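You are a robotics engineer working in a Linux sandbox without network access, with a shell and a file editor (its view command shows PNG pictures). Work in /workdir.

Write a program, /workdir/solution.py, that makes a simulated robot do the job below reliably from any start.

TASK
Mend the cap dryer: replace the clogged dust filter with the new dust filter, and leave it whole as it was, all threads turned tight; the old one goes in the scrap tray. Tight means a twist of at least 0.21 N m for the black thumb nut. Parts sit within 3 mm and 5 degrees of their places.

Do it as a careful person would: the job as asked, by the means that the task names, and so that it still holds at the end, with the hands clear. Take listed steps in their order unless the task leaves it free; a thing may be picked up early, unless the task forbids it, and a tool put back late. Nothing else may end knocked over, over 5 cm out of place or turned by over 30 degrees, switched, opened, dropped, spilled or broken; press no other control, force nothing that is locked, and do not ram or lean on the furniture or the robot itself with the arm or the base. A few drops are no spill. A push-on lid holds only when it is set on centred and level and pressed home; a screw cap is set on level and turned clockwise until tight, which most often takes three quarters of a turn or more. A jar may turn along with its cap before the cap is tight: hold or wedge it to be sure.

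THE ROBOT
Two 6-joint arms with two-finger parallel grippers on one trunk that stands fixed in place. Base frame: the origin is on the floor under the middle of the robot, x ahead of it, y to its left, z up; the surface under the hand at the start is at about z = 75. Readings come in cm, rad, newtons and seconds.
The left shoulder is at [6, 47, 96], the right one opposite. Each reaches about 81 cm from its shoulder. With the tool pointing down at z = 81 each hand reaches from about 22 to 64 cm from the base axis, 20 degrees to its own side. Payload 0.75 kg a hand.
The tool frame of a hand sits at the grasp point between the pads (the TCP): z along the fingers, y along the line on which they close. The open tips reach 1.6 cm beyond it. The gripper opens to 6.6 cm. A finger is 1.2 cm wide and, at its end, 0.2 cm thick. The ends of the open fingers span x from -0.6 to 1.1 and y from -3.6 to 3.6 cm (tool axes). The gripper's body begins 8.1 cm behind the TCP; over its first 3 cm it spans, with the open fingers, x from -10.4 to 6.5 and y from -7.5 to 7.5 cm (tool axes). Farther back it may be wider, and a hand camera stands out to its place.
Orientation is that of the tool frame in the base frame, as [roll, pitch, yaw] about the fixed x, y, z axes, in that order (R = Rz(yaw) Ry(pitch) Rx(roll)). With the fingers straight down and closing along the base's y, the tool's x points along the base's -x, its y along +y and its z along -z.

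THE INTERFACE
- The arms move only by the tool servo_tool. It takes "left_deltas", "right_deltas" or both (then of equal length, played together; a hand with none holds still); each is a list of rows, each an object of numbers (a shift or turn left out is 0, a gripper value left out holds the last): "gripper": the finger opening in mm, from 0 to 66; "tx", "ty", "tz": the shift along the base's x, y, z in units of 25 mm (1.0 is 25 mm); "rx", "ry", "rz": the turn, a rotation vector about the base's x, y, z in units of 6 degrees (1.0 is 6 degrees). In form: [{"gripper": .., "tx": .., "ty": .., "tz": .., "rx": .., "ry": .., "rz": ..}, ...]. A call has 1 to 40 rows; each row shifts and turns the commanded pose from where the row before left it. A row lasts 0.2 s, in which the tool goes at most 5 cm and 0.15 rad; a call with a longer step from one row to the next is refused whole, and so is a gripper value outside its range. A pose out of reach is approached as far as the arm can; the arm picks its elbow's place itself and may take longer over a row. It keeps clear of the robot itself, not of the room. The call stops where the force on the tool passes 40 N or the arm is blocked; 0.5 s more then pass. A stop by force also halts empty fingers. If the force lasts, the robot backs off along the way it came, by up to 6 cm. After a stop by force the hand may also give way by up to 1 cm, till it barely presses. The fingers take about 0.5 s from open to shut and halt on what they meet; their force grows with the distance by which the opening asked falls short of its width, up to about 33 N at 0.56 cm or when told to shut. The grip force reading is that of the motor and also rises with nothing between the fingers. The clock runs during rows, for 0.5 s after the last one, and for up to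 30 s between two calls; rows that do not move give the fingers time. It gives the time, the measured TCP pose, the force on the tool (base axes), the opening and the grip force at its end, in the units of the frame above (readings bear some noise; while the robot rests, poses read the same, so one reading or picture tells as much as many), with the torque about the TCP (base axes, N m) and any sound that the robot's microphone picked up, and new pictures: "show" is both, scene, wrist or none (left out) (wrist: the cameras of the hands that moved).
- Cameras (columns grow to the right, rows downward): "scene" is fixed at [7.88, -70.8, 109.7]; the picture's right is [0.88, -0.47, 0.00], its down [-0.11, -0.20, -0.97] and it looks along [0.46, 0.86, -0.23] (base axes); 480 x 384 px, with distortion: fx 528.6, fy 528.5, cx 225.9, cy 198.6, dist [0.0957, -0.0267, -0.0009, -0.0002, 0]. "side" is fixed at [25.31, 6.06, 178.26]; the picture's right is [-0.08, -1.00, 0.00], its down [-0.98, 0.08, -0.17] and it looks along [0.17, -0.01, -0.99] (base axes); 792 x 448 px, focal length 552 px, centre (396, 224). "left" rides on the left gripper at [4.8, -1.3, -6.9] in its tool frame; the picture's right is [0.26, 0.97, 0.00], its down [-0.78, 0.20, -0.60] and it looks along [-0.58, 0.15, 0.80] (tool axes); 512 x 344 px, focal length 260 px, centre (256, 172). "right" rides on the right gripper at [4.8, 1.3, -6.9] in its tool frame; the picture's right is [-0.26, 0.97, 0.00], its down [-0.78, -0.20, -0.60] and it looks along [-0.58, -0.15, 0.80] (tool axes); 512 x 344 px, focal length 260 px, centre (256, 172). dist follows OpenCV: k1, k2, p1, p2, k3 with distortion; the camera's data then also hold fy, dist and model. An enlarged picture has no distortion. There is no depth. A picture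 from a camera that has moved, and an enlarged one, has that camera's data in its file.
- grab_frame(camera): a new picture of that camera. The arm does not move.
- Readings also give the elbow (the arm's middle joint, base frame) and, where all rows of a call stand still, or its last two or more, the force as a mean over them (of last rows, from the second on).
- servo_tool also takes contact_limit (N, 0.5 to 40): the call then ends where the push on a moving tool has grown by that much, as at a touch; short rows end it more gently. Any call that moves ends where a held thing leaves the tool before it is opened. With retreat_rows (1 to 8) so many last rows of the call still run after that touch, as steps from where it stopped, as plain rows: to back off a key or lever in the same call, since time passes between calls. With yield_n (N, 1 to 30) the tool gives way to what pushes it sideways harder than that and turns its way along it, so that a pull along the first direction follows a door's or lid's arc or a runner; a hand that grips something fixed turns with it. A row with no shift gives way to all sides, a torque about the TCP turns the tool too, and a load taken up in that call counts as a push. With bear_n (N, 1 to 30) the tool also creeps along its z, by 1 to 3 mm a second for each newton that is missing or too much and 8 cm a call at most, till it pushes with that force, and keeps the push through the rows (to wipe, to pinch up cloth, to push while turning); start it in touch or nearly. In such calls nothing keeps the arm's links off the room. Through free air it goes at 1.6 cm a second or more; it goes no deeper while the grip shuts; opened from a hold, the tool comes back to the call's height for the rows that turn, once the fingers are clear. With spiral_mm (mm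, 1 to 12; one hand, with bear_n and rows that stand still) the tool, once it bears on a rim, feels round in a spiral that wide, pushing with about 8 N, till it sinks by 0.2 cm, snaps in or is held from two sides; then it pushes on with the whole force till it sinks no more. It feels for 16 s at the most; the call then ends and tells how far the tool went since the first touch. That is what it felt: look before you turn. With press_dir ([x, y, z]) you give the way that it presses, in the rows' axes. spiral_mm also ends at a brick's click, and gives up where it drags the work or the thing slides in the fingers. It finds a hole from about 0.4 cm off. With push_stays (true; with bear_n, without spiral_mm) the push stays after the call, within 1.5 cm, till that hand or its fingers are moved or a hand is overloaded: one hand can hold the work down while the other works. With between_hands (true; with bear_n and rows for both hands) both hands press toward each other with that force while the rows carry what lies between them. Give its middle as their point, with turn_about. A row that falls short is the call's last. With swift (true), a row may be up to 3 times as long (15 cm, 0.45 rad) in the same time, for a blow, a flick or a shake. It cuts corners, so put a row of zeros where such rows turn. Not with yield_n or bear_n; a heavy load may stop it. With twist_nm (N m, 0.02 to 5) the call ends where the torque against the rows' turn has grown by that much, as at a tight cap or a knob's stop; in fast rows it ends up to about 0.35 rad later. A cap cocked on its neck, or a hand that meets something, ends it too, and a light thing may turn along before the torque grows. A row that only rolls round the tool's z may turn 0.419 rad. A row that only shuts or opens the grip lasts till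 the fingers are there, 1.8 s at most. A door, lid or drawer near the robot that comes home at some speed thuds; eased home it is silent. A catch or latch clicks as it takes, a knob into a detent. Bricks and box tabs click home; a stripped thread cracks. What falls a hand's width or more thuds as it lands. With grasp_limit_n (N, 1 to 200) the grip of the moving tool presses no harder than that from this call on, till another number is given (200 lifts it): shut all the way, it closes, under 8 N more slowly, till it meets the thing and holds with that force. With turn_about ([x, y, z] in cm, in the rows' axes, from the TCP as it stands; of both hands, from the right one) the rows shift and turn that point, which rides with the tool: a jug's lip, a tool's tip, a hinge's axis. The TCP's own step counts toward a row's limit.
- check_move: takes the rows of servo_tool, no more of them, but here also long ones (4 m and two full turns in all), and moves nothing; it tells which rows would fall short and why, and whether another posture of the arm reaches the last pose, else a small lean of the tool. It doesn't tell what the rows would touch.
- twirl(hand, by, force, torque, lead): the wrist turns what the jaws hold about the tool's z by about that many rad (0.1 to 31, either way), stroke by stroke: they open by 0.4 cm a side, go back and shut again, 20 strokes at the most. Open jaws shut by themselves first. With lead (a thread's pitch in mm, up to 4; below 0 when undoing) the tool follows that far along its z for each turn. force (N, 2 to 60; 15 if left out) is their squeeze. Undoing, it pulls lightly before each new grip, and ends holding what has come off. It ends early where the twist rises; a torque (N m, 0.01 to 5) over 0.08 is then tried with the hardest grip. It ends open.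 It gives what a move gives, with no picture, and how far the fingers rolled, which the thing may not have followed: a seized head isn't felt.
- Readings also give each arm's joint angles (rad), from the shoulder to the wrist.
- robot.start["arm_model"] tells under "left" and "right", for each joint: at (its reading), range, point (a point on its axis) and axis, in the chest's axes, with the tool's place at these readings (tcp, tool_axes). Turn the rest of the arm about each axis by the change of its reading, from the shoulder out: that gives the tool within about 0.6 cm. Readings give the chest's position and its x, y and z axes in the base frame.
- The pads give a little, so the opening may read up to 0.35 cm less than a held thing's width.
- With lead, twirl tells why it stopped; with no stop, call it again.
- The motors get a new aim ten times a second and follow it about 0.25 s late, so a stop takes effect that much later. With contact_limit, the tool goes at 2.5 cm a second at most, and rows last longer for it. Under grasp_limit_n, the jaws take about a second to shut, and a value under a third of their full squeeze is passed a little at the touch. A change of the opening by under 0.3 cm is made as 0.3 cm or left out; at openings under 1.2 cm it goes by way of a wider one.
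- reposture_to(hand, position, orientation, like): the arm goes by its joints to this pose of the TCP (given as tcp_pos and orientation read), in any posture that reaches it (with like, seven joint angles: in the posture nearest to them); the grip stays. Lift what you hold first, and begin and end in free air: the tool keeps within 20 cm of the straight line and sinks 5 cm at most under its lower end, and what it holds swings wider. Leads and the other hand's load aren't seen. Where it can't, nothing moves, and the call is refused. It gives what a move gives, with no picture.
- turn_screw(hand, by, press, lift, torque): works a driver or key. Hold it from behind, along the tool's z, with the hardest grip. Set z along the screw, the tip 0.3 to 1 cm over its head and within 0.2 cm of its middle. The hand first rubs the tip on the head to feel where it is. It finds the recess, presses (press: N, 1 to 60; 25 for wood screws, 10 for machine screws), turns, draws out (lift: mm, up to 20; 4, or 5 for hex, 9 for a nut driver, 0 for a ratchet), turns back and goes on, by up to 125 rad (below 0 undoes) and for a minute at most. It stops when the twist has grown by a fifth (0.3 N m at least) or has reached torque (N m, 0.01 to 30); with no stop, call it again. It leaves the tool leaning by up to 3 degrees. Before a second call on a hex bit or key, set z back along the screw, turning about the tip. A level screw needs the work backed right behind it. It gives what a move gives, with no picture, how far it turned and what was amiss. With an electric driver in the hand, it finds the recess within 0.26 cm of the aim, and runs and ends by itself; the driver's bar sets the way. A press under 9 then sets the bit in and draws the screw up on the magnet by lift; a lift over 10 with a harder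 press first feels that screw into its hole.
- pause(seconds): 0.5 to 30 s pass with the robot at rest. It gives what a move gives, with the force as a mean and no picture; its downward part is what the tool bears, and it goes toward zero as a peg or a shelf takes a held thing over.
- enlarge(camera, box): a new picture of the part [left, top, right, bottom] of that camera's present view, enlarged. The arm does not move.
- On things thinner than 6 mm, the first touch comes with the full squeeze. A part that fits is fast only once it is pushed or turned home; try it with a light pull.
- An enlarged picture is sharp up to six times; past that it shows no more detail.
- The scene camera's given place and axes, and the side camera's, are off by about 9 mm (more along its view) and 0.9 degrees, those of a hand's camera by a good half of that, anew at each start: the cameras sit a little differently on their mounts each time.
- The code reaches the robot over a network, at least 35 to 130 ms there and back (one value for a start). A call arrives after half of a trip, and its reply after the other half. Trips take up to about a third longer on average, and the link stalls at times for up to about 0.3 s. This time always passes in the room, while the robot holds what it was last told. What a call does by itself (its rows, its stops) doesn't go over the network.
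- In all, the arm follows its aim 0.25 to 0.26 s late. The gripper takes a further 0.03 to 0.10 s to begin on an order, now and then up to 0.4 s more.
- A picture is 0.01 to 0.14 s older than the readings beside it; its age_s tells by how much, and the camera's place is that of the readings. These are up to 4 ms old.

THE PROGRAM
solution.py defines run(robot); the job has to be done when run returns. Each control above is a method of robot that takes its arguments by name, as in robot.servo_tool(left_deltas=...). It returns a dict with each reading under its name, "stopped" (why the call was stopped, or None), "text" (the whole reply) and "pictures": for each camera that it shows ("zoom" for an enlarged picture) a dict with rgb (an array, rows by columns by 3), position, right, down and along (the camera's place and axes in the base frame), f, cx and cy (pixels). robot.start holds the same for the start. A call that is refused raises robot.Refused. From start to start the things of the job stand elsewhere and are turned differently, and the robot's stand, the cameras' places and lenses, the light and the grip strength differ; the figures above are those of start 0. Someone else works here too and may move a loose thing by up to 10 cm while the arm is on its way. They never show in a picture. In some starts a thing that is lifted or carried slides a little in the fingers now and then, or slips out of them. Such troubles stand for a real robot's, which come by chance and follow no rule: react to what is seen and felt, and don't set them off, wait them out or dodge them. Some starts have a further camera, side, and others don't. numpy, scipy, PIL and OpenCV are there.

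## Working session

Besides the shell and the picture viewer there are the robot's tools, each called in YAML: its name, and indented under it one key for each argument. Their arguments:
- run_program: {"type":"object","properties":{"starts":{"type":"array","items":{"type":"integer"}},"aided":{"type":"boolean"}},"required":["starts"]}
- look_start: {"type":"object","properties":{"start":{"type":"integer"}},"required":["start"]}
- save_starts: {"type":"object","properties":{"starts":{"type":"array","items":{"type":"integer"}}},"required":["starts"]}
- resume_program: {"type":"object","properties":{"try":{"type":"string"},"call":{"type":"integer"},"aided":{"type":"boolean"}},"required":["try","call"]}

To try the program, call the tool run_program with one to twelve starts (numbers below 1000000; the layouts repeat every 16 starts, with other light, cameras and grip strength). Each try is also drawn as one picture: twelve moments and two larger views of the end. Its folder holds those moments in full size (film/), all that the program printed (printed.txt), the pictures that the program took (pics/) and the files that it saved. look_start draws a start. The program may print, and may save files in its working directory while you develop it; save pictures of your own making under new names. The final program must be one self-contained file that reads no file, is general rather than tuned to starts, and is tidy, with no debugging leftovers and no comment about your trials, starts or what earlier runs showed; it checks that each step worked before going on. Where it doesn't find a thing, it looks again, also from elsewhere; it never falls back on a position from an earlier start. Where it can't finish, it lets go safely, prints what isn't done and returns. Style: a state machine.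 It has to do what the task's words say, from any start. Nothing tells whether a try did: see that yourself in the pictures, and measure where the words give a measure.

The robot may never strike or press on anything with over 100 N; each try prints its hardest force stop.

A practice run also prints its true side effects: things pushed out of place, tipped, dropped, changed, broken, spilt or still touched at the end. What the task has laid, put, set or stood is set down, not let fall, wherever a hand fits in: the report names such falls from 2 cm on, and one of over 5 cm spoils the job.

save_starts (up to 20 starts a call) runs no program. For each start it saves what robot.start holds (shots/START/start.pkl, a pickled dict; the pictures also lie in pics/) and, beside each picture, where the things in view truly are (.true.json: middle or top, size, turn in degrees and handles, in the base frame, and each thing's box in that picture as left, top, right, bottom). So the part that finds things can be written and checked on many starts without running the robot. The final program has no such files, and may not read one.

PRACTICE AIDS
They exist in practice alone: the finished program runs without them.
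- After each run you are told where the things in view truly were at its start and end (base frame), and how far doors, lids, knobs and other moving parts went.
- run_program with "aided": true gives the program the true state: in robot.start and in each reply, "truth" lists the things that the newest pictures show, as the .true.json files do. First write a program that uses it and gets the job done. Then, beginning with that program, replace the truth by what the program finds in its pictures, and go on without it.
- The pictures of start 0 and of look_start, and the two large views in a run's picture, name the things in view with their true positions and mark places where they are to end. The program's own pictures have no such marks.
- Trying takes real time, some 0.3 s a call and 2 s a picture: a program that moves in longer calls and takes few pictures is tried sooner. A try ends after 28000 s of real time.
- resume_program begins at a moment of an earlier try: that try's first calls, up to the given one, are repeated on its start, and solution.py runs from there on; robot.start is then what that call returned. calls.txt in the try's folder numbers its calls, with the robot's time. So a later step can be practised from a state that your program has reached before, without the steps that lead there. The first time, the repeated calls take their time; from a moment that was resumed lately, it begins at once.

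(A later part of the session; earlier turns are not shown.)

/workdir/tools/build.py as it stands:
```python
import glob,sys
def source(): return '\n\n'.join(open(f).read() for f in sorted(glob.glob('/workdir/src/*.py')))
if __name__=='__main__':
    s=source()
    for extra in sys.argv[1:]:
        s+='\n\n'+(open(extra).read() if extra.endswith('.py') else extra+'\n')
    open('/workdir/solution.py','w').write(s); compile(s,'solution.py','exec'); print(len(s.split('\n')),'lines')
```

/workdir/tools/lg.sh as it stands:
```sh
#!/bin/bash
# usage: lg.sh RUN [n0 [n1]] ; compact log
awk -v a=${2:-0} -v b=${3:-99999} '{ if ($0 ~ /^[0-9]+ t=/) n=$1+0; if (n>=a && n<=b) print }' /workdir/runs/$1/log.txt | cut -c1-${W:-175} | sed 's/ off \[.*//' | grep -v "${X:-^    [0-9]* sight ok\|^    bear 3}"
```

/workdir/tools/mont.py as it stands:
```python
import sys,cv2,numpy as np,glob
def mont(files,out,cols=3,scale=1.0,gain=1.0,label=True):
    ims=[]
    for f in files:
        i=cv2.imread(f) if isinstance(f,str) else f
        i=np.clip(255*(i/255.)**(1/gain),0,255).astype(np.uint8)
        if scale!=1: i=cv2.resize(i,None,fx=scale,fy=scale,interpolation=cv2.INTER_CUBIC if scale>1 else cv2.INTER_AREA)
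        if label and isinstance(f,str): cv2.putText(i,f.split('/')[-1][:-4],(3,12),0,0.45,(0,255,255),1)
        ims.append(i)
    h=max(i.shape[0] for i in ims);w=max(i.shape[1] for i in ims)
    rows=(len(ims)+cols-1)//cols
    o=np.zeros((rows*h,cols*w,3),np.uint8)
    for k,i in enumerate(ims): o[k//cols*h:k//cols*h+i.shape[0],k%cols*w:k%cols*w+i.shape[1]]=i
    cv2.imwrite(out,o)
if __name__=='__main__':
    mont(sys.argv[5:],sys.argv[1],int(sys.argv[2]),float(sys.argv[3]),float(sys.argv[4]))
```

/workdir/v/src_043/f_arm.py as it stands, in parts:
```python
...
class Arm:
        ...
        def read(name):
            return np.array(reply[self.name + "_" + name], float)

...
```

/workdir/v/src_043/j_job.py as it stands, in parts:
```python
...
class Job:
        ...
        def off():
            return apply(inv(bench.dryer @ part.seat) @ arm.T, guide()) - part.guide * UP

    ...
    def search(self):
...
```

run_program:
  starts: [119,121,127,129,134,139]

```text
start 119: the program ran to its end; ended at 2219 s after 1146 calls; force stops 0; side effects: none; picture: runs/043_start119/film.png
truly, at the start (base frame, cm): dryer base middle [36.8, 8.6, 81.5], turned -94.0 degrees; dust filter middle [35.6, 27.6, 77.0], turned -3.0 degrees; air hood middle [36.8, 8.6, 88.0], turned -94.0 degrees; dome cage middle [36.8, 8.6, 93.1], turned -94.0 degrees; black thumb nut middle [37.4, 16.8, 82.5], turned -94.0 degrees; black thumb nut middle [36.2, 0.4, 82.5], turned -94.0 degrees; dryer scrap top [53.6, -20.1, 76.2], turned -90.0 degrees; cap dryer board middle [43.5, 4.4, 75.4], turned -90.0 degrees; scrap tray middle [53.6, -20.1, 77.0], turned -90.0 degrees
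truly, at the end (base frame, cm): dryer base middle [36.0, 9.5, 81.5], turned -97.0 degrees; dust filter middle [36.0, 9.5, 82.5], turned 83.0 degrees; air hood middle [36.0, 9.4, 88.0], turned -97.0 degrees; dome cage middle [36.1, 9.5, 93.1], turned -97.0 degrees; black thumb nut middle [37.0, 17.6, 82.5], turned -103.0 degrees; black thumb nut middle [35.0, 1.4, 82.5], turned -149.0 degrees; clogged dust filter middle [53.8, -19.4, 77.4], turned -133.0 degrees; dryer scrap top [53.7, -20.1, 76.2], turned -90.0 degrees; box lid middle [56.3, 50.8, 85.0], turned -88.0 degrees; cap brush middle [50.9, -42.8, 76.6], turned -62.0 degrees; baseball cap middle [59.4, 50.5, 82.4], its own corners [[46.5, 58.4, 78.8], [46.5, 44.1, 77.7], [67.3, 43.0, 81.0], [67.0, 56.6, 83.2]], 71% lying open; baseball cap middle [57.2, 51.4, 79.9], its own corners [[42.3, 58.0, 76.5], [43.3, 43.0, 76.3], [64.3, 43.8, 76.5], [70.0, 60.7, 81.2]], 68% lying open; storage box middle [56.3, 50.8, 80.0], turned -88.0 degrees
truly, parts that move: lint roller roll turns from 0 (shut) to 360 (open) degrees: 0 at the start, 0 to 0 on the way, 0 at the end
147 t=363 real=469 RECOVER first thumb nut !!!!!! stopped in row 3 (left hand): the held thing left the tool; the commanded pose is now the measured one
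    wrench () 0.03242559715257111
    wrench () 0.34129547271698213
    wrench () 0.46653407226004395
    wrench () 0.26230862996612114
    wrench () 0.34493241569827215
    wrench () 0.35479261211767515
1145 t=2210 real=2610 FINISH  
The new dust filter is in, the dryer is whole with both nuts tight, and the old filter is in the tray.

start 121: the program ran to its end; ended at 2471 s after 1322 calls; force stops 0; side effects: none; picture: runs/043_start121/film.png
truly, at the start (base frame, cm): dryer base middle [39.5, 6.2, 81.5], turned -127.0 degrees; dust filter middle [32.3, 31.1, 77.0], turned -166.0 degrees; air hood middle [39.5, 6.2, 88.0], turned -127.0 degrees; dome cage middle [39.5, 6.2, 93.1], turned -127.0 degrees; black thumb nut middle [44.4, 12.7, 82.5], turned -127.0 degrees; black thumb nut middle [34.6, -0.4, 82.5], turned -127.0 degrees; dryer scrap top [53.6, -19.2, 76.2], turned -88.0 degrees; cap dryer board middle [42.8, 5.0, 75.4], turned -88.0 degrees; scrap tray middle [53.6, -19.2, 77.0], turned -88.0 degrees; cap brush middle [50.9, -42.8, 76.6], turned -62.0 degrees
truly, at the end (base frame, cm): dryer base middle [39.5, 7.3, 81.5], turned -125.0 degrees; dust filter middle [39.5, 7.4, 82.5], turned -112.0 degrees; air hood middle [39.6, 7.3, 88.0], turned -125.0 degrees; dome cage middle [39.5, 7.4, 93.1], turned -125.0 degrees; black thumb nut middle [44.2, 14.1, 82.5], turned -147.0 degrees; black thumb nut middle [34.8, 0.6, 82.5], turned 94.0 degrees; clogged dust filter middle [54.0, -18.9, 77.4], turned -149.0 degrees; dryer scrap top [53.9, -19.2, 76.2], turned -89.0 degrees; box lid middle [56.3, 50.8, 85.0], turned -88.0 degrees; cap brush middle [50.9, -42.8, 76.6], turned -62.0 degrees; baseball cap middle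 [59.4, 50.5, 82.4], its own corners [[46.5, 58.4, 78.8], [46.5, 44.1, 77.7], [67.3, 43.0, 81.0], [67.0, 56.6, 83.2]], 71% lying open; baseball cap middle [57.2, 51.4, 79.9], its own corners [[42.3, 58.0, 76.5], [43.3, 43.0, 76.3], [64.3, 43.8, 76.5], [70.0, 60.7, 81.2]], 68% lying open; baseball cap middle [56.9, 51.4, 79.6], its own corners [[43.3, 58.6, 75.6], [43.9, 43.2, 75.6], [64.7, 45.3, 76.4], [64.8, 58.9, 76.6]], 70% lying open; storage box middle [56.3, 50.8, 80.0], turned -88.0 degrees; lint roller roll middle [52.2, -60.7, 77.6], turned to 0.0 degrees (shut 0.0, open 360.0)
truly, parts that move: lint roller roll turns from 0 (shut) to 360 (open) degrees: 0 at the start, 0 to 0 on the way, 0 at the end
    wrench () 0.03220765213850136
    wrench () 0.07798854313498176
    wrench () 0.05144002760968529
    wrench () 0.01094495073409793
    wrench () 0.04438054305618114
    wrench () 0.03148344695764321
    wrench () 0.03544736286690896
    wrench () 0.08453319669102737
    wrench () 0.23135488812221724
    wrench () 0.3764182148327234
    wrench () 0.40978643106934287
    wrench () 0.26429266182741384
    wrench () 0.3155008952630304
    wrench () 0.4253044238710054
1321 t=2462 real=2902 FINISH  
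The new dust filter is in, the dryer is whole with both nuts tight, and the old filter is in the tray.

start 127: the program ran to its end; ended at 2176 s after 1108 calls; force stops 0; side effects: none; picture: runs/043_start127/film.png
truly, at the start (base frame, cm): dryer base middle [31.3, 5.1, 81.5], turned -101.0 degrees; dust filter middle [34.8, 32.2, 77.0], turned 87.0 degrees; air hood middle [31.3, 5.1, 88.0], turned -101.0 degrees; dome cage middle [31.3, 5.1, 93.1], turned -101.0 degrees; black thumb nut middle [32.9, 13.1, 82.5], turned -101.0 degrees; black thumb nut middle [29.7, -3.0, 82.5], turned -101.0 degrees; dryer scrap top [47.8, -17.4, 76.2], turned -91.0 degrees; scrap tray middle [47.8, -17.4, 77.0], turned -91.0 degrees; cap dryer board middle [38.2, 7.3, 75.4], turned -91.0 degrees; cap brush middle [45.9, -37.8, 76.6], turned -62.0 degrees
truly, at the end (base frame, cm): dryer base middle [31.4, 4.6, 81.5], turned -104.0 degrees; dust filter middle [31.4, 4.6, 82.5], turned 163.0 degrees; air hood middle [31.5, 4.6, 88.0], turned -104.0 degrees; dome cage middle [31.4, 4.7, 93.1], turned -104.0 degrees; black thumb nut middle [33.4, 12.6, 82.5], turned -15.0 degrees; black thumb nut middle [29.4, -3.3, 82.5], turned -91.0 degrees; clogged dust filter middle [46.9, -17.5, 77.4], turned -166.0 degrees; dryer scrap top [47.7, -17.4, 76.2], turned -91.0 degrees; box lid middle [51.3, 55.8, 85.0], turned -88.0 degrees; cap brush middle [45.9, -37.8, 76.6], turned -62.0 degrees; baseball cap middle [54.4, 55.5, 82.4], its own corners [[41.5, 63.4, 78.8], [41.5, 49.1, 77.7], [62.3, 48.0, 81.0], [62.0, 61.6, 83.2]], 71% lying open; lint roller roll middle [47.2, -55.7, 77.6], turned to 0.0 degrees (shut 0.0, open 360.0); baseball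 cap middle [52.2, 56.4, 79.9], its own corners [[37.3, 63.0, 76.5], [38.3, 48.0, 76.3], [59.3, 48.8, 76.5], [65.0, 65.7, 81.2]], 68% lying open; baseball cap middle [51.9, 56.4, 79.6], its own corners [[38.3, 63.6, 75.6], [38.9, 48.2, 75.6], [59.7, 50.3, 76.4], [59.8, 63.9, 76.6]], 70% lying open; storage box middle [51.3, 55.8, 80.0], turned -88.0 degrees; lint roller middle [46.5, -60.8, 77.6], turned 82.0 degrees
truly, parts that move: lint roller roll turns from 0 (shut) to 360 (open) degrees: 0 at the start, 0 to 0 on the way, 0 at the end
    wrench () 0.1611785534666292
    wrench () 0.3722502496622614
    wrench () 0.37135956979235785
    wrench () 0.4205920717288838
    wrench () 0.4517434540219658
1107 t=2171 real=2587 FINISH  
The new dust filter is in, the dryer is whole with both nuts tight, and the old filter is in the tray.

start 129: the program ran to its end; ended at 2264 s after 1180 calls; force stops 0; side effects: none; picture: runs/043_start129/film.png
truly, at the start (base frame, cm): dryer base middle [45.5, 12.4, 81.5], turned -84.0 degrees; dust filter middle [31.6, 27.0, 77.0], turned -139.0 degrees; air hood middle [45.5, 12.4, 88.0], turned -84.0 degrees; dome cage middle [45.5, 12.4, 93.1], turned -84.0 degrees; black thumb nut middle [44.7, 20.6, 82.5], turned -84.0 degrees; black thumb nut middle [46.3, 4.2, 82.5], turned -84.0 degrees; dryer scrap top [50.3, -24.3, 76.2], turned -90.0 degrees; cap dryer board middle [40.1, 0.1, 75.4], turned -90.0 degrees; scrap tray middle [50.3, -24.3, 77.0], turned -90.0 degrees; box lid middle [56.3, 50.8, 85.0], turned -88.0 degrees; cap dryer leaflet middle [73.0, -7.7, 88.3], turned -85.0 degrees; baseball cap middle [59.4, 50.4, 82.4], its own corners [[46.5, 58.4, 78.8], [46.5, 44.1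, 77.7], [67.3, 43.0, 81.0], [67.0, 56.6, 83.2]], 71% lying open; baseball cap middle [57.2, 51.4, 79.9], its own corners [[42.3, 58.0, 76.5], [43.3, 43.0, 76.3], [64.3, 43.8, 76.5], [70.0, 60.7, 81.2]], 68% lying open
truly, at the end (base frame, cm): dryer base middle [44.2, 13.5, 81.5], turned -89.0 degrees; dust filter middle [44.2, 13.5, 82.5], turned -48.0 degrees; air hood middle [44.1, 13.6, 88.0], turned -89.0 degrees; dome cage middle [44.1, 13.5, 93.1], turned -89.0 degrees; black thumb nut middle [44.0, 21.7, 82.5], turned 177.0 degrees; black thumb nut middle [44.3, 5.3, 82.5], turned -7.0 degrees; clogged dust filter middle [50.4, -24.3, 77.4], turned -106.0 degrees; dryer scrap top [50.3, -24.2, 76.2], turned -90.0 degrees; box lid middle [56.3, 50.8, 85.0], turned -88.0 degrees; cap brush middle [50.9, -42.8, 76.6], turned -62.0 degrees; baseball cap middle [59.4, 50.4, 82.4], its own corners [[46.5, 58.4, 78.8], [46.5, 44.1, 77.7], [67.3, 43.0, 81.0], [67.0, 56.6, 83.2]], 71% lying open; baseball cap middle [57.2, 51.4, 79.9], its own corners [[42.3, 58.0, 76.5], [43.3, 43.0, 76.3], [64.3, 43.8, 76.5], [70.0, 60.7, 81.2]], 68% lying open; baseball cap middle [56.9, 51.4, 79.6], its own corners [[43.3, 58.6, 75.6], [43.9, 43.2, 75.6], [64.7, 45.3, 76.4], [64.8, 58.8, 76.6]], 70% lying open; scrap tray middle [50.3, -24.2, 77.0], turned -90.0 degrees; storage box middle [56.3, 50.8, 80.0], turned -88.0 degrees; lint roller roll middle [52.2, -60.7, 77.6], turned to 0.0 degrees (shut 0.0, open 360.0)
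truly, parts that move: lint roller roll turns from 0 (shut) to 360 (open) degrees: 0 at the start, 0 to 0 on the way, 0 at the end
172 t=389 real=476 RECOVER first thumb nut !!!!!! the first thumb nut isn't in the fingers
    wrench () 0.0765985686905322
    wrench () 0.21691133507261437
    wrench () 0.38642300886112757
    wrench () 0.4007778521371726
    wrench () 0.05871246671893518
    wrench () 0.24648049115992696
    wrench () 0.3542181867167601
    wrench () 0.311474917861136
1179 t=2256 real=2589 FINISH  
The new dust filter is in, the dryer is whole with both nuts tight, and the old filter is in the tray.

start 134: the program ran to its end; ended at 2030 s after 1239 calls; force stops 0; side effects: dryer hood is still touched; picture: runs/043_start134/film.png
truly, at the start (base frame, cm): dryer base middle [49.4, 9.4, 81.5], turned -95.0 degrees; dust filter middle [42.6, 28.6, 77.0], turned 171.0 degrees; air hood middle [49.4, 9.4, 88.0], turned -95.0 degrees; dome cage middle [49.4, 9.4, 93.1], turned -95.0 degrees; black thumb nut middle [50.0, 17.5, 82.5], turned -95.0 degrees; black thumb nut middle [48.7, 1.2, 82.5], turned -95.0 degrees; dryer scrap top [50.9, -20.0, 76.2], turned -91.0 degrees; cap dryer board middle [41.4, 4.7, 75.4], turned -91.0 degrees; scrap tray middle [50.9, -20.0, 77.0], turned -91.0 degrees; box lid middle [56.3, 50.8, 85.0], turned -88.0 degrees; baseball cap middle [59.4, 50.4, 82.4], its own corners [[46.5, 58.4, 78.8], [46.5, 44.1, 77.7], [67.3, 43.0, 81.0], [67.0, 56.6, 83.2]], 71% lying open; cap brush middle [50.9, -42.8, 76.6], turned -62.0 degrees; baseball cap middle [57.2, 51.4, 79.9], its own corners [[42.3, 58.0, 76.5], [43.3, 43.0, 76.3], [64.3, 43.8, 76.5], [70.0, 60.7, 81.2]], 68% lying open
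truly, at the end (base frame, cm): dryer base middle [48.4, 9.6, 81.5], turned -101.0 degrees; dust filter middle [48.4, 9.6, 82.5], turned -110.0 degrees; air hood middle [48.3, 9.8, 88.0], turned -101.0 degrees; dome cage middle [33.3, 18.3, 79.7], turned -60.0 degrees; black thumb nut middle [50.8, 25.2, 76.5], turned 4.0 degrees; black thumb nut middle [39.1, -9.5, 76.5], turned 174.0 degrees; clogged dust filter middle [51.8, -19.8, 77.4], turned -164.0 degrees; dryer scrap top [51.2, -18.9, 76.2], turned -91.0 degrees; cap dryer board middle [41.5, 5.6, 75.4], turned -91.0 degrees; cap dryer leaflet middle [76.5, 2.2, 88.3], turned -93.0 degrees; scrap tray middle [51.2, -18.9, 77.0], turned -91.0 degrees; cap brush middle [50.9, -42.8, 76.6], turned -62.0 degrees; box lid middle [56.3, 50.8, 85.0], turned -88.0 degrees; baseball cap middle [59.4, 50.4, 82.4], its own corners [[46.5, 58.4, 78.8], [46.5, 44.1, 77.7], [67.3, 43.0, 81.0], [67.0, 56.6, 83.2]], 71% lying open; baseball cap middle [57.2, 51.4, 79.9], its own corners [[42.3, 58.0, 76.5], [43.3, 43.0, 76.3], [64.3, 43.8, 76.5], [70.0, 60.7, 81.2]], 68% lying open; storage box middle [56.3, 50.8, 80.0], turned -88.0 degrees
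truly, parts that move: lint roller roll turns from 0 (shut) to 360 (open) degrees: 0 at the start, 0 to 0 on the way, 0 at the end
174 t=362 real=516 RECOVER first thumb nut !!!!!! the first thumb nut isn't in the fingers
958 t=1587 real=2099 RECOVER air hood !!!!!! the dryer can't be made out
964 t=1594 real=2110 RECOVER air hood !!!!!! the dryer can't be made out
1008 t=1659 real=2189 RECOVER air hood !!!!!! the dryer can't be made out
1014 t=1666 real=2200 RECOVER air hood !!!!!! the dryer can't be made out
1020 t=1672 real=2211 RECOVER air hood !!!!!! the dryer can't be made out
1063 t=1740 real=2292 RECOVER air hood !!!!!! the dryer can't be made out
1084 t=1782 real=2355 RECOVER air hood !!!!!! the air hood doesn't find its seat
1090 t=1788 real=2369 RECOVER air hood !!!!!! the dryer can't be made out
1132 t=1849 real=2441 RECOVER air hood !!!!!! the dryer can't be made out
1152 t=1888 real=2503 RECOVER air hood !!!!!! the air hood has slid off its seat
1178 t=1938 real=2591 RECOVER air hood !!!!!! the air hood doesn't find its seat
1239 t=2030 real=2695 RECOVER air hood !!!!!! the air hood doesn't find its seat
    pressed [ 0. -0.  0.] [ 0.  0. -0.] part in dryer [ 0.13 -0.2   6.2 ] F [ 6.5 -6.3  5.7] 2.2s
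1239 t=2030 real=2695 RECOVER air hood !!!!!! the air hood doesn't find its seat

start 139: the program ran to its end; ended at 2543 s after 1351 calls; force stops 0; side effects: none; picture: runs/043_start139/film.png
truly, at the start (base frame, cm): dryer base middle [52.2, 16.4, 81.5], turned -113.0 degrees; dust filter middle [37.3, 21.3, 77.0], turned -90.0 degrees; air hood middle [52.2, 16.4, 88.0], turned -113.0 degrees; dome cage middle [52.2, 16.4, 93.1], turned -113.0 degrees; black thumb nut middle [55.4, 23.9, 82.5], turned -113.0 degrees; black thumb nut middle [49.0, 8.9, 82.5], turned -113.0 degrees; dryer scrap top [54.7, -15.7, 76.2], turned -159.0 degrees; cap dryer board middle [47.2, 1.3, 75.4], turned -90.0 degrees; scrap tray middle [54.7, -15.7, 77.0], turned -159.0 degrees; box lid middle [61.3, 50.8, 85.0], turned -88.0 degrees; baseball cap middle [64.4, 50.4, 82.4], its own corners [[51.5, 58.4, 78.8], [51.5, 44.1, 77.7], [72.3, 43.0, 81.0], [72.0, 56.6, 83.2]], 71% lying open; baseball cap middle [62.2, 51.4, 79.9], its own corners [[47.3, 58.0, 76.5], [48.3, 43.0, 76.3], [69.3, 43.8, 76.5], [75.0, 60.7, 81.2]], 68% lying open; baseball cap middle [61.9, 51.4, 79.6], its own corners [[48.3, 58.6, 75.6], [48.9, 43.2, 75.6], [69.7, 45.3, 76.4], [69.8, 58.8, 76.6]], 70% lying open
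truly, at the end (base frame, cm): dryer base middle [51.3, 16.9, 81.5], turned -111.0 degrees; dust filter middle [51.4, 16.9, 82.5], turned -21.0 degrees; air hood middle [51.4, 16.8, 88.0], turned -111.0 degrees; dome cage middle [51.4, 16.9, 93.1], turned -111.0 degrees; black thumb nut middle [54.3, 24.5, 82.5], turned -159.0 degrees; black thumb nut middle [48.4, 9.3, 82.5], turned -174.0 degrees; clogged dust filter middle [54.3, -15.4, 77.4], turned -145.0 degrees; dryer scrap top [55.0, -15.7, 76.2], turned -159.0 degrees; box lid middle [61.3, 50.8, 85.0], turned -88.0 degrees; baseball cap middle [64.4, 50.4, 82.4], its own corners [[51.5, 58.4, 78.8], [51.5, 44.1, 77.7], [72.3, 43.0, 81.0], [72.0, 56.6, 83.2]], 71% lying open; cap brush middle [55.9, -42.8, 76.6], turned -62.0 degrees
truly, parts that move: lint roller roll turns from 0 (shut) to 360 (open) degrees: 0 at the start, 0 to 0 on the way, 0 at the end
838 t=1540 real=1757 RECOVER second thumb nut !!!!!! the second thumb nut isn't where it was
881 t=1626 real=1853 RECOVER second thumb nut !!!!!! the second thumb nut has slid off its seat
899 t=1662 real=1904 RECOVER second thumb nut !!!!!! the second thumb nut has slid off its seat
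    wrench () 0.04563888122441494
    wrench () 0.16339070249968865
    wrench () 0.3366758368876661
    wrench () 0.3692051419560738
    wrench () 0.17434974287803712
    wrench () 0.37845418131095465
    wrench () 0.38502224913932614
1350 t=2537 real=2896 FINISH  
The new dust filter is in, the dryer is whole with both nuts tight, and the old filter is in the tray.
```

```bash
cd /workdir; W=190 tools/lg.sh 043_start134 925 1240 | grep -v "bear 4\|! call" | cut -c1-190 | head -150
```

```text
929 t=1548 real=2041 RELEASE filter guard 
    934 <genexpr> 0.92/216 [ 0.03 -0.03 -0.  ] [ 0.1 -0.3 -0. ] at [48.26  9.53 86.  ] tilt 0.3 0.6s
934 t=1553 real=2051 CHOOSE filter guard 
934 t=1553 real=2051 CHOOSE air hood 
934 t=1553 real=2051 LOOK_ROUND air hood 
934 t=1553 real=2051 PLAN air hood 
934 t=1553 real=2055 APPROACH air hood left -> DRYER lean 10
    938 find_loose 0.91/128 [-0.15  0.03  0.11] [ 0.1 -0.3 -0. ] at [29.52 -1.89 75.91] tilt 0.3 1.4s
    941 find_loose 0.84/137 [-0.01 -0.01  0.08] [ 0.  -0.3 -0.1] at [29.51 -1.89 75.88] tilt 0.3 1.1s
941 t=1566 real=2072 GRASP air hood 
    947 find_loose 0.81/201 [-0.04  0.01  0.11] [ 0.  -0.3 -0.1] at [29.47 -1.88 75.91] tilt 0.3 1.1s
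948 t=1575 real=2080 LIFT air hood 
    953 inspect_hold 0.77/187 [0.04 0.03 0.08] [-0.   0.1  0.3] at [29.5  -2.03 78.71] tilt 0.7 0.7s
953 t=1579 real=2087 CARRY air hood 
956 t=1586 real=2095 SEAT air hood 
    958 inspect_hold 0.75/182 [ 0.02  0.   -0.01] [ 0.  -0.1 -0.3] at [48.09  9.41 89.25] tilt 0.3 0.7s
    958 sight FAILED 0.72/13 tool rel [0. 0. 0.] [0. 0. 0.] dryer [48.23  9.56 76.  ] 79.1
958 t=1587 real=2099 RECOVER air hood !!!!!! the dryer can't be made out
    961 inspect_hold 0.78/188 [-0.02  0.01 -0.01] [0.  0.1 0.3] at [47.97  9.18 90.25] tilt 0.2 0.7s
961 t=1590 real=2104 CARRY air hood 
962 t=1593 real=2107 SEAT air hood 
    964 inspect_hold 0.74/180 [ 0. -0.  0.] [-0. -0.  0.] at [48.1   9.37 88.34] tilt 0.4 0.6s
    964 sight FAILED 1.00/7 tool rel [0. 0. 0.] [0. 0. 0.] dryer [48.23  9.56 76.  ] 79.1
964 t=1594 real=2110 RECOVER air hood !!!!!! the dryer can't be made out
    967 inspect_hold 0.75/182 [0. 0. 0.] [ 0. -0. -0.] at [48.01  9.46 89.47] tilt 0.5 0.6s
967 t=1597 real=2114 CARRY air hood 
975 t=1614 real=2134 SET_DOWN air hood 
    977 inspect_hold 0.78/190 [-0.01  0.    0.02] [-0.   0.1 -0.6] at [29.54  2.73 78.31] tilt 0.2 0.7s
    pressed [-0.08 -0.04 -0.5 ] [-0.1 -0.   0.4] part in dryer [-10.37  17.09  -0.11] F [ 0.4 -0.1  5.1] 4.4s
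980 t=1622 real=2145 RELEASE air hood 
    985 find_loose 0.90/152 [0.12 0.05 0.09] [ 0.6 -0.8  0.4] at [29.6   2.66 75.89] tilt 1.0 1.1s
985 t=1627 real=2150 CHOOSE air hood 
985 t=1627 real=2150 LOOK_ROUND air hood 
985 t=1627 real=2150 PLAN air hood 
985 t=1627 real=2153 APPROACH air hood left -> DRYER lean 10
    988 find_loose 0.91/135 [0.01 0.01 0.08] [ 0.7 -0.9  0.1] at [29.61  2.67 75.88] tilt 1.1 1.3s
    991 find_loose 0.92/158 [-0.04 -0.03  0.09] [ 0.5 -0.8 -0. ] at [29.57  2.64 75.89] tilt 1.0 1.0s
991 t=1636 real=2162 GRASP air hood 
    996 find_loose 0.81/202 [-0.03  0.    0.09] [ 0.6 -0.7 -0.1] at [29.54  2.64 75.89] tilt 0.9 1.0s
999 t=1646 real=2170 LIFT air hood 
    1003 inspect_hold 0.81/195 [-0.    0.06 -0.  ] [ 0.  -0.1  0.3] at [29.63  2.64 78.41] tilt 1.1 0.6s
1003 t=1649 real=2175 CARRY air hood 
1006 t=1658 real=2184 SEAT air hood 
    1008 inspect_hold 0.77/186 [ 0.01 -0.   -0.02] [-0.   0.  -0.2] at [48.14  9.58 89.01] tilt 0.2 0.8s
    1008 sight FAILED 0.60/9 tool rel [0. 0. 0.] [0. 0. 0.] dryer [48.23  9.56 76.  ] 79.1
1008 t=1659 real=2189 RECOVER air hood !!!!!! the dryer can't be made out
    1011 inspect_hold 0.77/186 [-0.03  0.   -0.01] [0.  0.2 0.2] at [48.13  9.55 89.89] tilt 0.4 0.7s
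1011 t=1663 real=2193 CARRY air hood 
1012 t=1665 real=2196 SEAT air hood 
    1014 inspect_hold 0.78/188 [ 0.04 -0.01  0.01] [-0.  -0.2 -0.3] at [48.3   9.41 88.71] tilt 0.2 0.7s
    1014 sight FAILED 0.48/16 tool rel [0. 0. 0.] [0. 0. 0.] dryer [48.23  9.56 76.  ] 79.1
1014 t=1666 real=2200 RECOVER air hood !!!!!! the dryer can't be made out
    1017 inspect_hold 0.76/184 [-0.05  0.01 -0.01] [0.  0.2 0.3] at [48.21  9.43 89.79] tilt 0.2 0.6s
1017 t=1669 real=2205 CARRY air hood 
1018 t=1672 real=2208 SEAT air hood 
    1020 inspect_hold 0.77/187 [-0. -0.  0.] [-0. -0. -0.] at [48.22  9.39 89.48] tilt 0.2 0.6s
    1020 sight FAILED 0.63/17 tool rel [0. 0. 0.] [0. 0. 0.] dryer [48.23  9.56 76.  ] 79.1
1020 t=1672 real=2211 RECOVER air hood !!!!!! the dryer can't be made out
    1023 inspect_hold 0.76/184 [ 0.01 -0.   -0.  ] [-0.  -0.   0.1] at [48.1   9.5  90.03] tilt 0.2 0.6s
1023 t=1676 real=2215 CARRY air hood 
1031 t=1692 real=2231 SET_DOWN air hood 
    1033 inspect_hold 0.77/187 [0.03 0.04 0.02] [ 0.3 -0.2 -0.7] at [29.58  2.76 78.37] tilt 0.5 0.6s
    pressed [ 0.04 -0.15 -0.35] [-0.3 -0.2  0.2] part in dryer [-10.47  16.97  -0.03] F [ 1.4 -2.9  5.7] 4.3s
1036 t=1700 real=2242 RELEASE air hood 
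    1041 find_loose 0.83/133 [ 0.2  -0.09  0.11] [-0.5 -0.7  0.5] at [29.78  2.4  75.91] tilt 0.9 1.1s
1041 t=1705 real=2248 CHOOSE air hood 
1041 t=1705 real=2248 LOOK_ROUND air hood 
1041 t=1705 real=2248 PLAN air hood 
1041 t=1705 real=2250 APPROACH air hood left -> DRYER lean 10
    1044 find_loose 0.88/129 [ 0.03 -0.04  0.1 ] [-0.5 -0.8 -0. ] at [29.81  2.35 75.9 ] tilt 0.9 1.4s
    1047 find_loose 0.84/139 [-0.05  0.05  0.11] [-0.5 -0.7 -0.1] at [29.77  2.4  75.91] tilt 0.9 1.0s
1047 t=1714 real=2260 GRASP air hood 
    1052 find_loose 0.76/187 [-0.03  0.07  0.11] [-0.4 -0.8 -0.1] at [29.74  2.47 75.91] tilt 0.9 1.1s
1053 t=1726 real=2273 LIFT air hood 
    1058 inspect_hold 0.79/190 [-0.06  0.05  0.16] [-0.1 -0.  -0.4] at [29.57  2.39 78.41] tilt 0.8 0.7s
1058 t=1731 real=2280 CARRY air hood 
1061 t=1739 real=2289 SEAT air hood 
    1063 inspect_hold 0.73/176 [-0.08  0.01 -0.01] [0.1 0.4 0.6] at [48.09  9.39 89.06] tilt 0.4 0.6s
    1063 sight FAILED 0.62/13 tool rel [0. 0. 0.] [0. 0. 0.] dryer [48.23  9.56 76.  ] 79.1
1063 t=1740 real=2292 RECOVER air hood !!!!!! the dryer can't be made out
    1066 inspect_hold 0.75/180 [ 0. -0. -0.] [ 0. -0. -0.] at [48.04  9.41 90.13] tilt 0.4 0.6s
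1066 t=1743 real=2296 CARRY air hood 
1067 t=1745 real=2298 SEAT air hood 
    1069 inspect_hold 0.77/184 [ 0.03 -0.    0.01] [-0.  -0.2 -0.3] at [48.23  9.31 89.17] tilt 0.3 0.6s
    1077 inspect_hold 0.72/174 [-0.02  0.   -0.  ] [0.  0.1 0.3] at [48.05  9.48 84.13] tilt 0.3 0.5s
    1077 sight FAILED 0.81/13 tool rel [0. 0. 0.] [0. 0. 0.] dryer [48.24  9.55 76.  ] 79.1
    steer [ 0.08  0.05 -0.38] [-0.  -0.2 -0. ] -> [ 0.02  0.04 -0.23] [-0.  -0.1 -0. ] 2
    pressed [ 0.07 -0.03 -1.52] [-0.3 -0.6 -0.6] part in dryer [-0.11 -0.22  5.91] F [ 7.  -6.5 10.5] 4.4s
    pressed [ 0.03 -0.13  0.01] [-0.3 -0.4  0.6] part in dryer [-0.29 -0.36  5.92] F [ 8.7 -7.1  7.3] 16.7s
    pressed [-0.02 -0.   -0.01] [-0. -0. -0.] part in dryer [-0.29 -0.35  5.91] F [ 3.6 -2.8  5.7] 2.2s
1084 t=1782 real=2355 RECOVER air hood !!!!!! the air hood doesn't find its seat
    1087 inspect_hold 0.73/176 [0.02 0.06 0.07] [ 0.3 -0.2 -0.6] at [47.91  9.48 87.75] tilt 0.4 0.5s
1087 t=1786 real=2364 CARRY air hood 
1088 t=1788 real=2366 SEAT air hood 
    1090 inspect_hold 0.70/169 [ 0.01 -0.    0.  ] [-0. -0.  0.] at [48.1   9.35 89.  ] tilt 0.1 0.7s
    1090 sight FAILED 0.67/12 tool rel [0. 0. 0.] [0. 0. 0.] dryer [48.24  9.55 76.  ] 79.1
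1090 t=1788 real=2369 RECOVER air hood !!!!!! the dryer can't be made out
    1093 inspect_hold 0.73/176 [0. 0. 0.] [ 0. -0. -0.] at [48.16  9.3  89.86] tilt 0.3 0.7s
1093 t=1792 real=2374 CARRY air hood 
1101 t=1810 real=2391 SET_DOWN air hood 
    1103 inspect_hold 0.79/190 [-0.01 -0.    0.02] [-0.1  0.1 -0.4] at [29.42  2.83 78.02] tilt 0.3 0.5s
    pressed [ 0.03 -0.04 -0.05] [-0.2 -0.1 -0.1] part in dryer [-10.26  17.01   0.36] F [ 1.1 -1.5  4.9] 2.1s
1105 t=1814 real=2398 RELEASE air hood 
    1110 find_loose 0.90/148 [0.11 0.02 0.47] [ 0.5 -1.   0.2] at [29.69  2.71 76.27] tilt 1.1 1.0s
1110 t=1820 real=2404 CHOOSE air hood 
1110 t=1820 real=2404 LOOK_ROUND air hood 
1110 t=1820 real=2404 PLAN air hood 
1110 t=1820 real=2406 APPROACH air hood left -> DRYER lean 10
    1113 find_loose 0.91/133 [0.08 0.04 0.45] [ 0.5 -1.2  0. ] at [29.77  2.76 76.25] tilt 1.2 1.3s
    1116 find_loose 0.87/146 [-0.04 -0.05  0.46] [ 0.4 -1.1 -0.1] at [29.73  2.7  76.26] tilt 1.1 1.1s
1116 t=1828 real=2416 GRASP air hood 
    1121 find_loose 0.81/205 [-0.07 -0.03  0.47] [ 0.4 -1.1  0.1] at [29.67  2.67 76.27] tilt 1.1 0.8s
1122 t=1836 real=2423 LIFT air hood 
    1127 inspect_hold 0.78/190 [0.02 0.04 0.03] [ 0.1 -0.1 -0.2] at [29.68  2.54 79.03] tilt 1.2 0.6s
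1127 t=1840 real=2429 CARRY air hood 
1130 t=1848 real=2437 SEAT air hood 
    1132 inspect_hold 0.77/188 [-0.01  0.   -0.02] [0.  0.1 0.6] at [48.23  9.59 89.08] tilt 0.2 0.7s
    1132 sight FAILED 0.76/16 tool rel [0. 0. 0.] [0. 0. 0.] dryer [48.24  9.55 76.  ] 79.1
1132 t=1849 real=2441 RECOVER air hood !!!!!! the dryer can't be made out
    1135 inspect_hold 0.77/187 [-0. -0.  0.] [-0. -0. -0.] at [48.22  9.57 89.97] tilt 0.3 0.4s
1135 t=1852 real=2445 CARRY air hood 
1136 t=1854 real=2446 SEAT air hood 
    1138 inspect_hold 0.73/178 [0. 0. 0.] [-0. -0. -0.] at [48.34  9.45 88.86] tilt 0.2 0.4s
    1143 inspect_hold 0.80/193 [-0. -0.  0.] [ 0.  -0.   0.1] at [48.15  9.6  83.85] tilt 0.1 0.4s
    1143 sight FAILED 0.44/8 tool rel [0. 0. 0.] [0. 0. 0.] dryer [48.25  9.54 76.  ] 79.2
    steer [-0.09 -0.03 -0.65] [ 0.3  0.4 -0.1] -> [-0.01 -0.06 -0.81] [ 0.2  0.2 -0.1] 4
    pressed [ 0.41  0.01 -0.31] [-0.7 -0.7  0.2] part in dryer [ 0.03 -0.58  7.7 ] F [ 1.5 -2.1  3.1] 4.3s
    pressed [ 0.4  -0.01 -0.23] [-0.1 -1.1  1.1] part in dryer [ 0.11 -1.22  7.48] F [-4.6  7.1  7.1] 17.1s
1152 t=1888 real=2503 RECOVER air hood !!!!!! the air hood has slid off its seat
    1155 inspect_hold 0.72/173 [-0.78  0.02  0.11] [ 0.1  3.9 -0.9] at [47.97  9.38 87.3 ] tilt 3.4 0.6s
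1155 t=1891 real=2511 CARRY air hood 
1159 t=1898 real=2520 SEAT air hood 
    1161 inspect_hold 0.78/175 [-0.15  0.16 -0.  ] [0.8 0.8 0.2] at [40.43 17.54 89.96] tilt 1.4 0.6s
    1168 inspect_hold 0.76/157 [-0.63  0.44  0.05] [ 2.3  3.2 -0.1] at [47.78  9.99 84.58] tilt 2.9 0.7s
    1168 sight FAILED 1.00/14 tool rel [0. 0. 0.] [0. 0. 0.] dryer [48.21  9.56 76.01] 78.9
    steer [ 0.05 -0.11 -0.07] [-0.  -0.  -0.1] -> [-0.03 -0.03  0.31] [0.2 0.1 0.2] 4
    pressed [ 0.14 -0.06 -0.88] [-0.6 -0.9 -0.3] part in dryer [-0.09 -0.37  6.01] F [ 6.2 -5.9  6.7] 4.3s
    pressed [ 0.18  0.28 -0.  ] [-1.5 -0.2 -0.4] part in dryer [-0.09 -0.59  6.02] F [-9.   0.9  9.5] 16.8s
    pressed [0.04 0.01 0.01] [-0.1  0.1  0. ] part in dryer [-0.1  -0.62  6.03] F [-7.6  1.2  7.9] 2.2s
1178 t=1938 real=2591 RECOVER air hood !!!!!! the air hood doesn't find its seat
    1181 inspect_hold 0.75/150 [-0.32  0.25  0.05] [1.2 1.6 0. ] at [49.62 11.52 87.2 ] tilt 1.6 0.6s
1181 t=1942 real=2599 CARRY air hood 
1189 t=1961 real=2616 SET_DOWN air hood 
    1191 inspect_hold 0.76/154 [0.   0.   0.01] [-0.   0.1  0.1] at [29.57  2.79 78.41] tilt 0.3 0.6s
    pressed [ 0.01 -0.1  -0.18] [-0.3  0.1  0.2] part in dryer [-10.49  17.     0.34] F [ 0.6 -1.2  5.7] 4.4s
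1194 t=1968 real=2626 RELEASE air hood 
    1199 find_loose 0.85/94 [0.03 0.13 0.51] [ 0.7 -0.7  0.3] at [29.54  2.66 76.31] tilt 1.0 0.8s
1199 t=1973 real=2632 CHOOSE air hood 
1199 t=1973 real=2632 LOOK_ROUND air hood 
1199 t=1973 real=2632 PLAN air hood 
```

```bash
cd /workdir; rm -f v/m.png; R=runs/043_start134; python3 tools/mont.py v/m.png 2 1.0 1.0 $R/o0934.jpg $R/o0958.jpg $R/o1077.jpg $R/o1161.jpg;  W=190 tools/lg.sh 043_start134 1199 1240 | grep -v "bear 4\|! call" | tail -16; ls $R/film | tail -4
```

```text
    1202 find_loose 0.90/124 [0.09 0.04 0.53] [ 0.8 -0.8  0. ] at [29.63  2.7  76.33] tilt 1.2 1.3s
    1205 find_loose 0.84/174 [-0.04 -0.06  0.54] [ 0.7 -0.8 -0. ] at [29.59  2.64 76.34] tilt 1.0 1.0s
1205 t=1982 real=2642 GRASP air hood 
    1210 find_loose 0.82/207 [-0.02 -0.05  0.55] [ 0.8 -0.8 -0.1] at [29.57  2.59 76.35] tilt 1.1 0.9s
1213 t=1991 real=2648 LIFT air hood 
    1217 inspect_hold 0.76/183 [ 0.04  0.09 -0.01] [ 0.4 -0.4 -0.2] at [29.63  2.45 78.89] tilt 1.1 0.7s
1217 t=1994 real=2652 CARRY air hood 
1220 t=2003 real=2659 SEAT air hood 
    1222 inspect_hold 0.74/178 [ 0.   -0.01 -0.02] [-0.   0.   0.6] at [48.23  9.46 89.17] tilt 0.3 0.5s
    1228 inspect_hold 0.79/189 [ 0.02 -0.    0.01] [-0.  -0.1 -0.3] at [48.09  9.6  83.99] tilt 0.1 0.6s
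    1228 sight FAILED 0.53/9 tool rel [0. 0. 0.] [0. 0. 0.] dryer [48.19  9.57 76.01] 79.2
    steer [ 0.14 -0.08 -0.85] [-0.1 -0.  -0.5] -> [ 0.09  0.03 -0.98] [ 0.2 -0.  -0.1] 5
    pressed [ 0.17 -0.16 -0.24] [-0.5 -0.9 -0.1] part in dryer [-0.24 -0.33  7.94] F [ 1.2 -1.2  4.6] 4.3s
    pressed [-0.24  0.35 -1.74] [ 0.2 -0.8 -1. ] part in dryer [ 0.13 -0.2   6.2 ] F [ 6.2 -7.2  5.6] 5.5s
    pressed [ 0. -0.  0.] [ 0.  0. -0.] part in dryer [ 0.13 -0.2   6.2 ] F [ 6.5 -6.3  5.7] 2.2s
1239 t=2030 real=2695 RECOVER air hood !!!!!! the air hood doesn't find its seat
08_1144s.png
09_1408s.png
10_1644s.png
11_2030s.png
```

View /workdir/v/m.png

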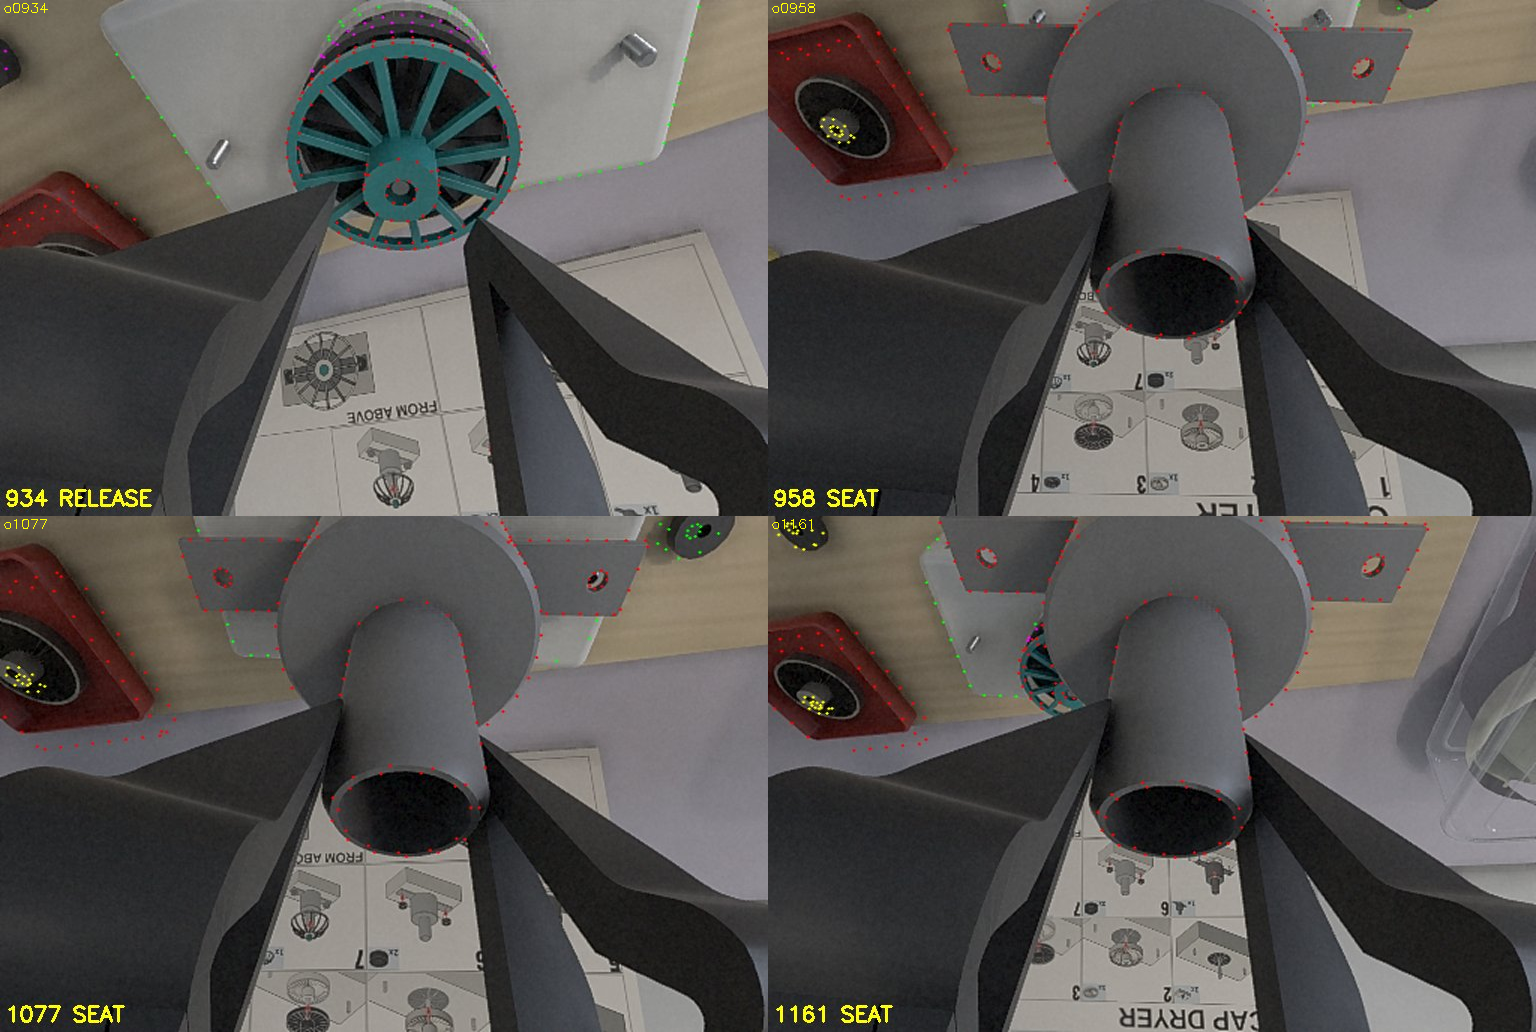

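```bash
cd /workdir; cat tools/lg.sh; grep -n "^    \(934\|1069\|1138\|1161\|1222\) " runs/043_start134/log.txt | cut -c1-220; cat > /tmp/b4.py <<'E'
exec(open('/workdir/dev/off.py').read())
import re
# predicted and actual sample counts of the dryer in the first SEAT views
for f in sorted(glob.glob('/workdir/runs/04[0-3]_*/log.txt')):
    L=open(f).read().split('\n'); out=[]
    for i,l in enumerate(L):
        if ' SEAT ' in l:
            s=[m for m in L[i+1:i+8] if ' sight ' in m][:2]
            out.append(l.split()[-1][:4]+':'+','.join(re.search(r'\d\.\d\d/(\d+)',m).group(1) for m in s))
    print(f.split('/')[3],' '.join(out))
E
python3 /tmp/b4.py
```

```text
#!/bin/bash
# usage: lg.sh RUN [n0 [n1]] ; compact log
awk -v a=${2:-0} -v b=${3:-99999} '{ if ($0 ~ /^[0-9]+ t=/) n=$1+0; if (n>=a && n<=b) print }' /workdir/runs/$1/log.txt | cut -c1-${W:-175} | sed 's/ off \[.*//' | grep -v "${X:-^    [0-9]* sight ok\|^    bear 3}"
355:    934 sight ok 0.84/76 tool rel [-0.01  0.   -0.01] [ 0.  0. -0.] dryer [48.23  9.56 76.  ] 79.1 off [ 1.  -0.2  0.2 -2.1 -0.3  2.6]
356:    934 <genexpr> 0.92/216 [ 0.03 -0.03 -0.  ] [ 0.1 -0.3 -0. ] at [48.26  9.53 86.  ] tilt 0.3 0.6s
442:    1069 inspect_hold 0.77/184 [ 0.03 -0.    0.01] [-0.  -0.2 -0.3] at [48.23  9.31 89.17] tilt 0.3 0.6s
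443:    1069 sight ok 0.69/20 tool rel [0.11 0.12 0.41] [-0.2 -0.3 -0.9] dryer [48.24  9.55 76.  ] 79.1 off [ 1.  -0.5 -0.1 -2.3  0.2  1.7]
487:    1138 inspect_hold 0.73/178 [0. 0. 0.] [-0. -0. -0.] at [48.34  9.45 88.86] tilt 0.2 0.4s
488:    1138 sight ok 0.63/19 tool rel [0.07 0.08 0.25] [-0.1 -0.1 -0.4] dryer [48.25  9.54 76.  ] 79.2 off [ 1.  -0.7 -0.2 -2.3  0.5  1.4]
501:    1161 inspect_hold 0.78/175 [-0.15  0.16 -0.  ] [0.8 0.8 0.2] at [40.43 17.54 89.96] tilt 1.4 0.6s
502:    1161 sight ok 0.86/38 tool rel [ 0.01  0.05 -0.17] [ 0.4 -0.   0.8] dryer [48.21  9.56 76.01] 78.9 off [ 0.9 -0.6 -0.1 -2.2  0.6  1.8]
535:    1222 inspect_hold 0.74/178 [ 0.   -0.01 -0.02] [-0.   0.   0.6] at [48.23  9.46 89.17] tilt 0.3 0.5s
536:    1222 sight ok 0.72/21 tool rel [-0.04 -0.    0.26] [-0.3  0.1 -0.8] dryer [48.19  9.57 76.01] 79.2 off [ 1.  -0.7 -0.2 -2.3  0.7  1.3]
040_start104 filt:74,71 filt:46,53 guar:74,73 hood:45,22 nut:121,117 nut:118,112 cage:100,65
040_start108 filt:76,79 filt:58,42 guar:69,71 hood:47,60 nut:83,89 nut:115,104 nut:124,107 cage:62,62
040_start110 filt:66,70 filt:50,44 guar:69,72 hood:47,23 nut:99,86 nut:118,101 cage:62,51
040_start98 filt:68,74 filt:86,85 guar:84,90 hood:61,46 nut:122,111 nut:88,67 cage:118,83
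041_start112 filt:42,35 filt:61,57 guar:56,53 hood:35,42 nut:90,81 nut:89,66 cage:70,37
041_start115 filt:73,72 filt:70,73 guar:58,62 hood:39,20 nut:118,96 nut:112,99 cage:126,38
041_start116 filt:80,84 filt:91,86 guar:66,54 hood:46,20 nut:94,90 nut:127,97 cage:92,57
041_start117 filt:69,71 filt:63,67 guar:53,57 hood:26,36 nut:93,63
042_start117 nut:80,64 nut:135,116 cage:83,53
043_start119 filt:81,70 filt:86,50 guar:66,68 hood:18,28 nut:109,104 nut:106,103 cage:56,26 cage:75,44
043_start121 filt:50,59 filt:58,59 guar:94,66 hood:21,31 nut:61,55 nut:61,47 cage:81,46 cage:94,51
043_start127 filt:71,72 filt:55,56 guar:60,52 hood:19,20 nut:101,102 nut:103,57 cage:85,60 cage:70,70
043_start129 filt:62,67 filt:59,35 guar:50,47 hood:50,34 nut:60,64 nut:71,64 cage:65,24
043_start134 filt:74,75 filt:77,76 guar:75,80 hood:13 hood:7 hood:9 hood:16 hood:17 hood:13 hood:20,13 hood:12 hood:16 hood:19,8 hood:38,14 hood:21,9
043_start139 filt:69,70 filt:59,65 guar:67,66 hood:29,16 nut:86,57 nut:79,56 nut:85,53 nut:102,53 cage:59,56
```

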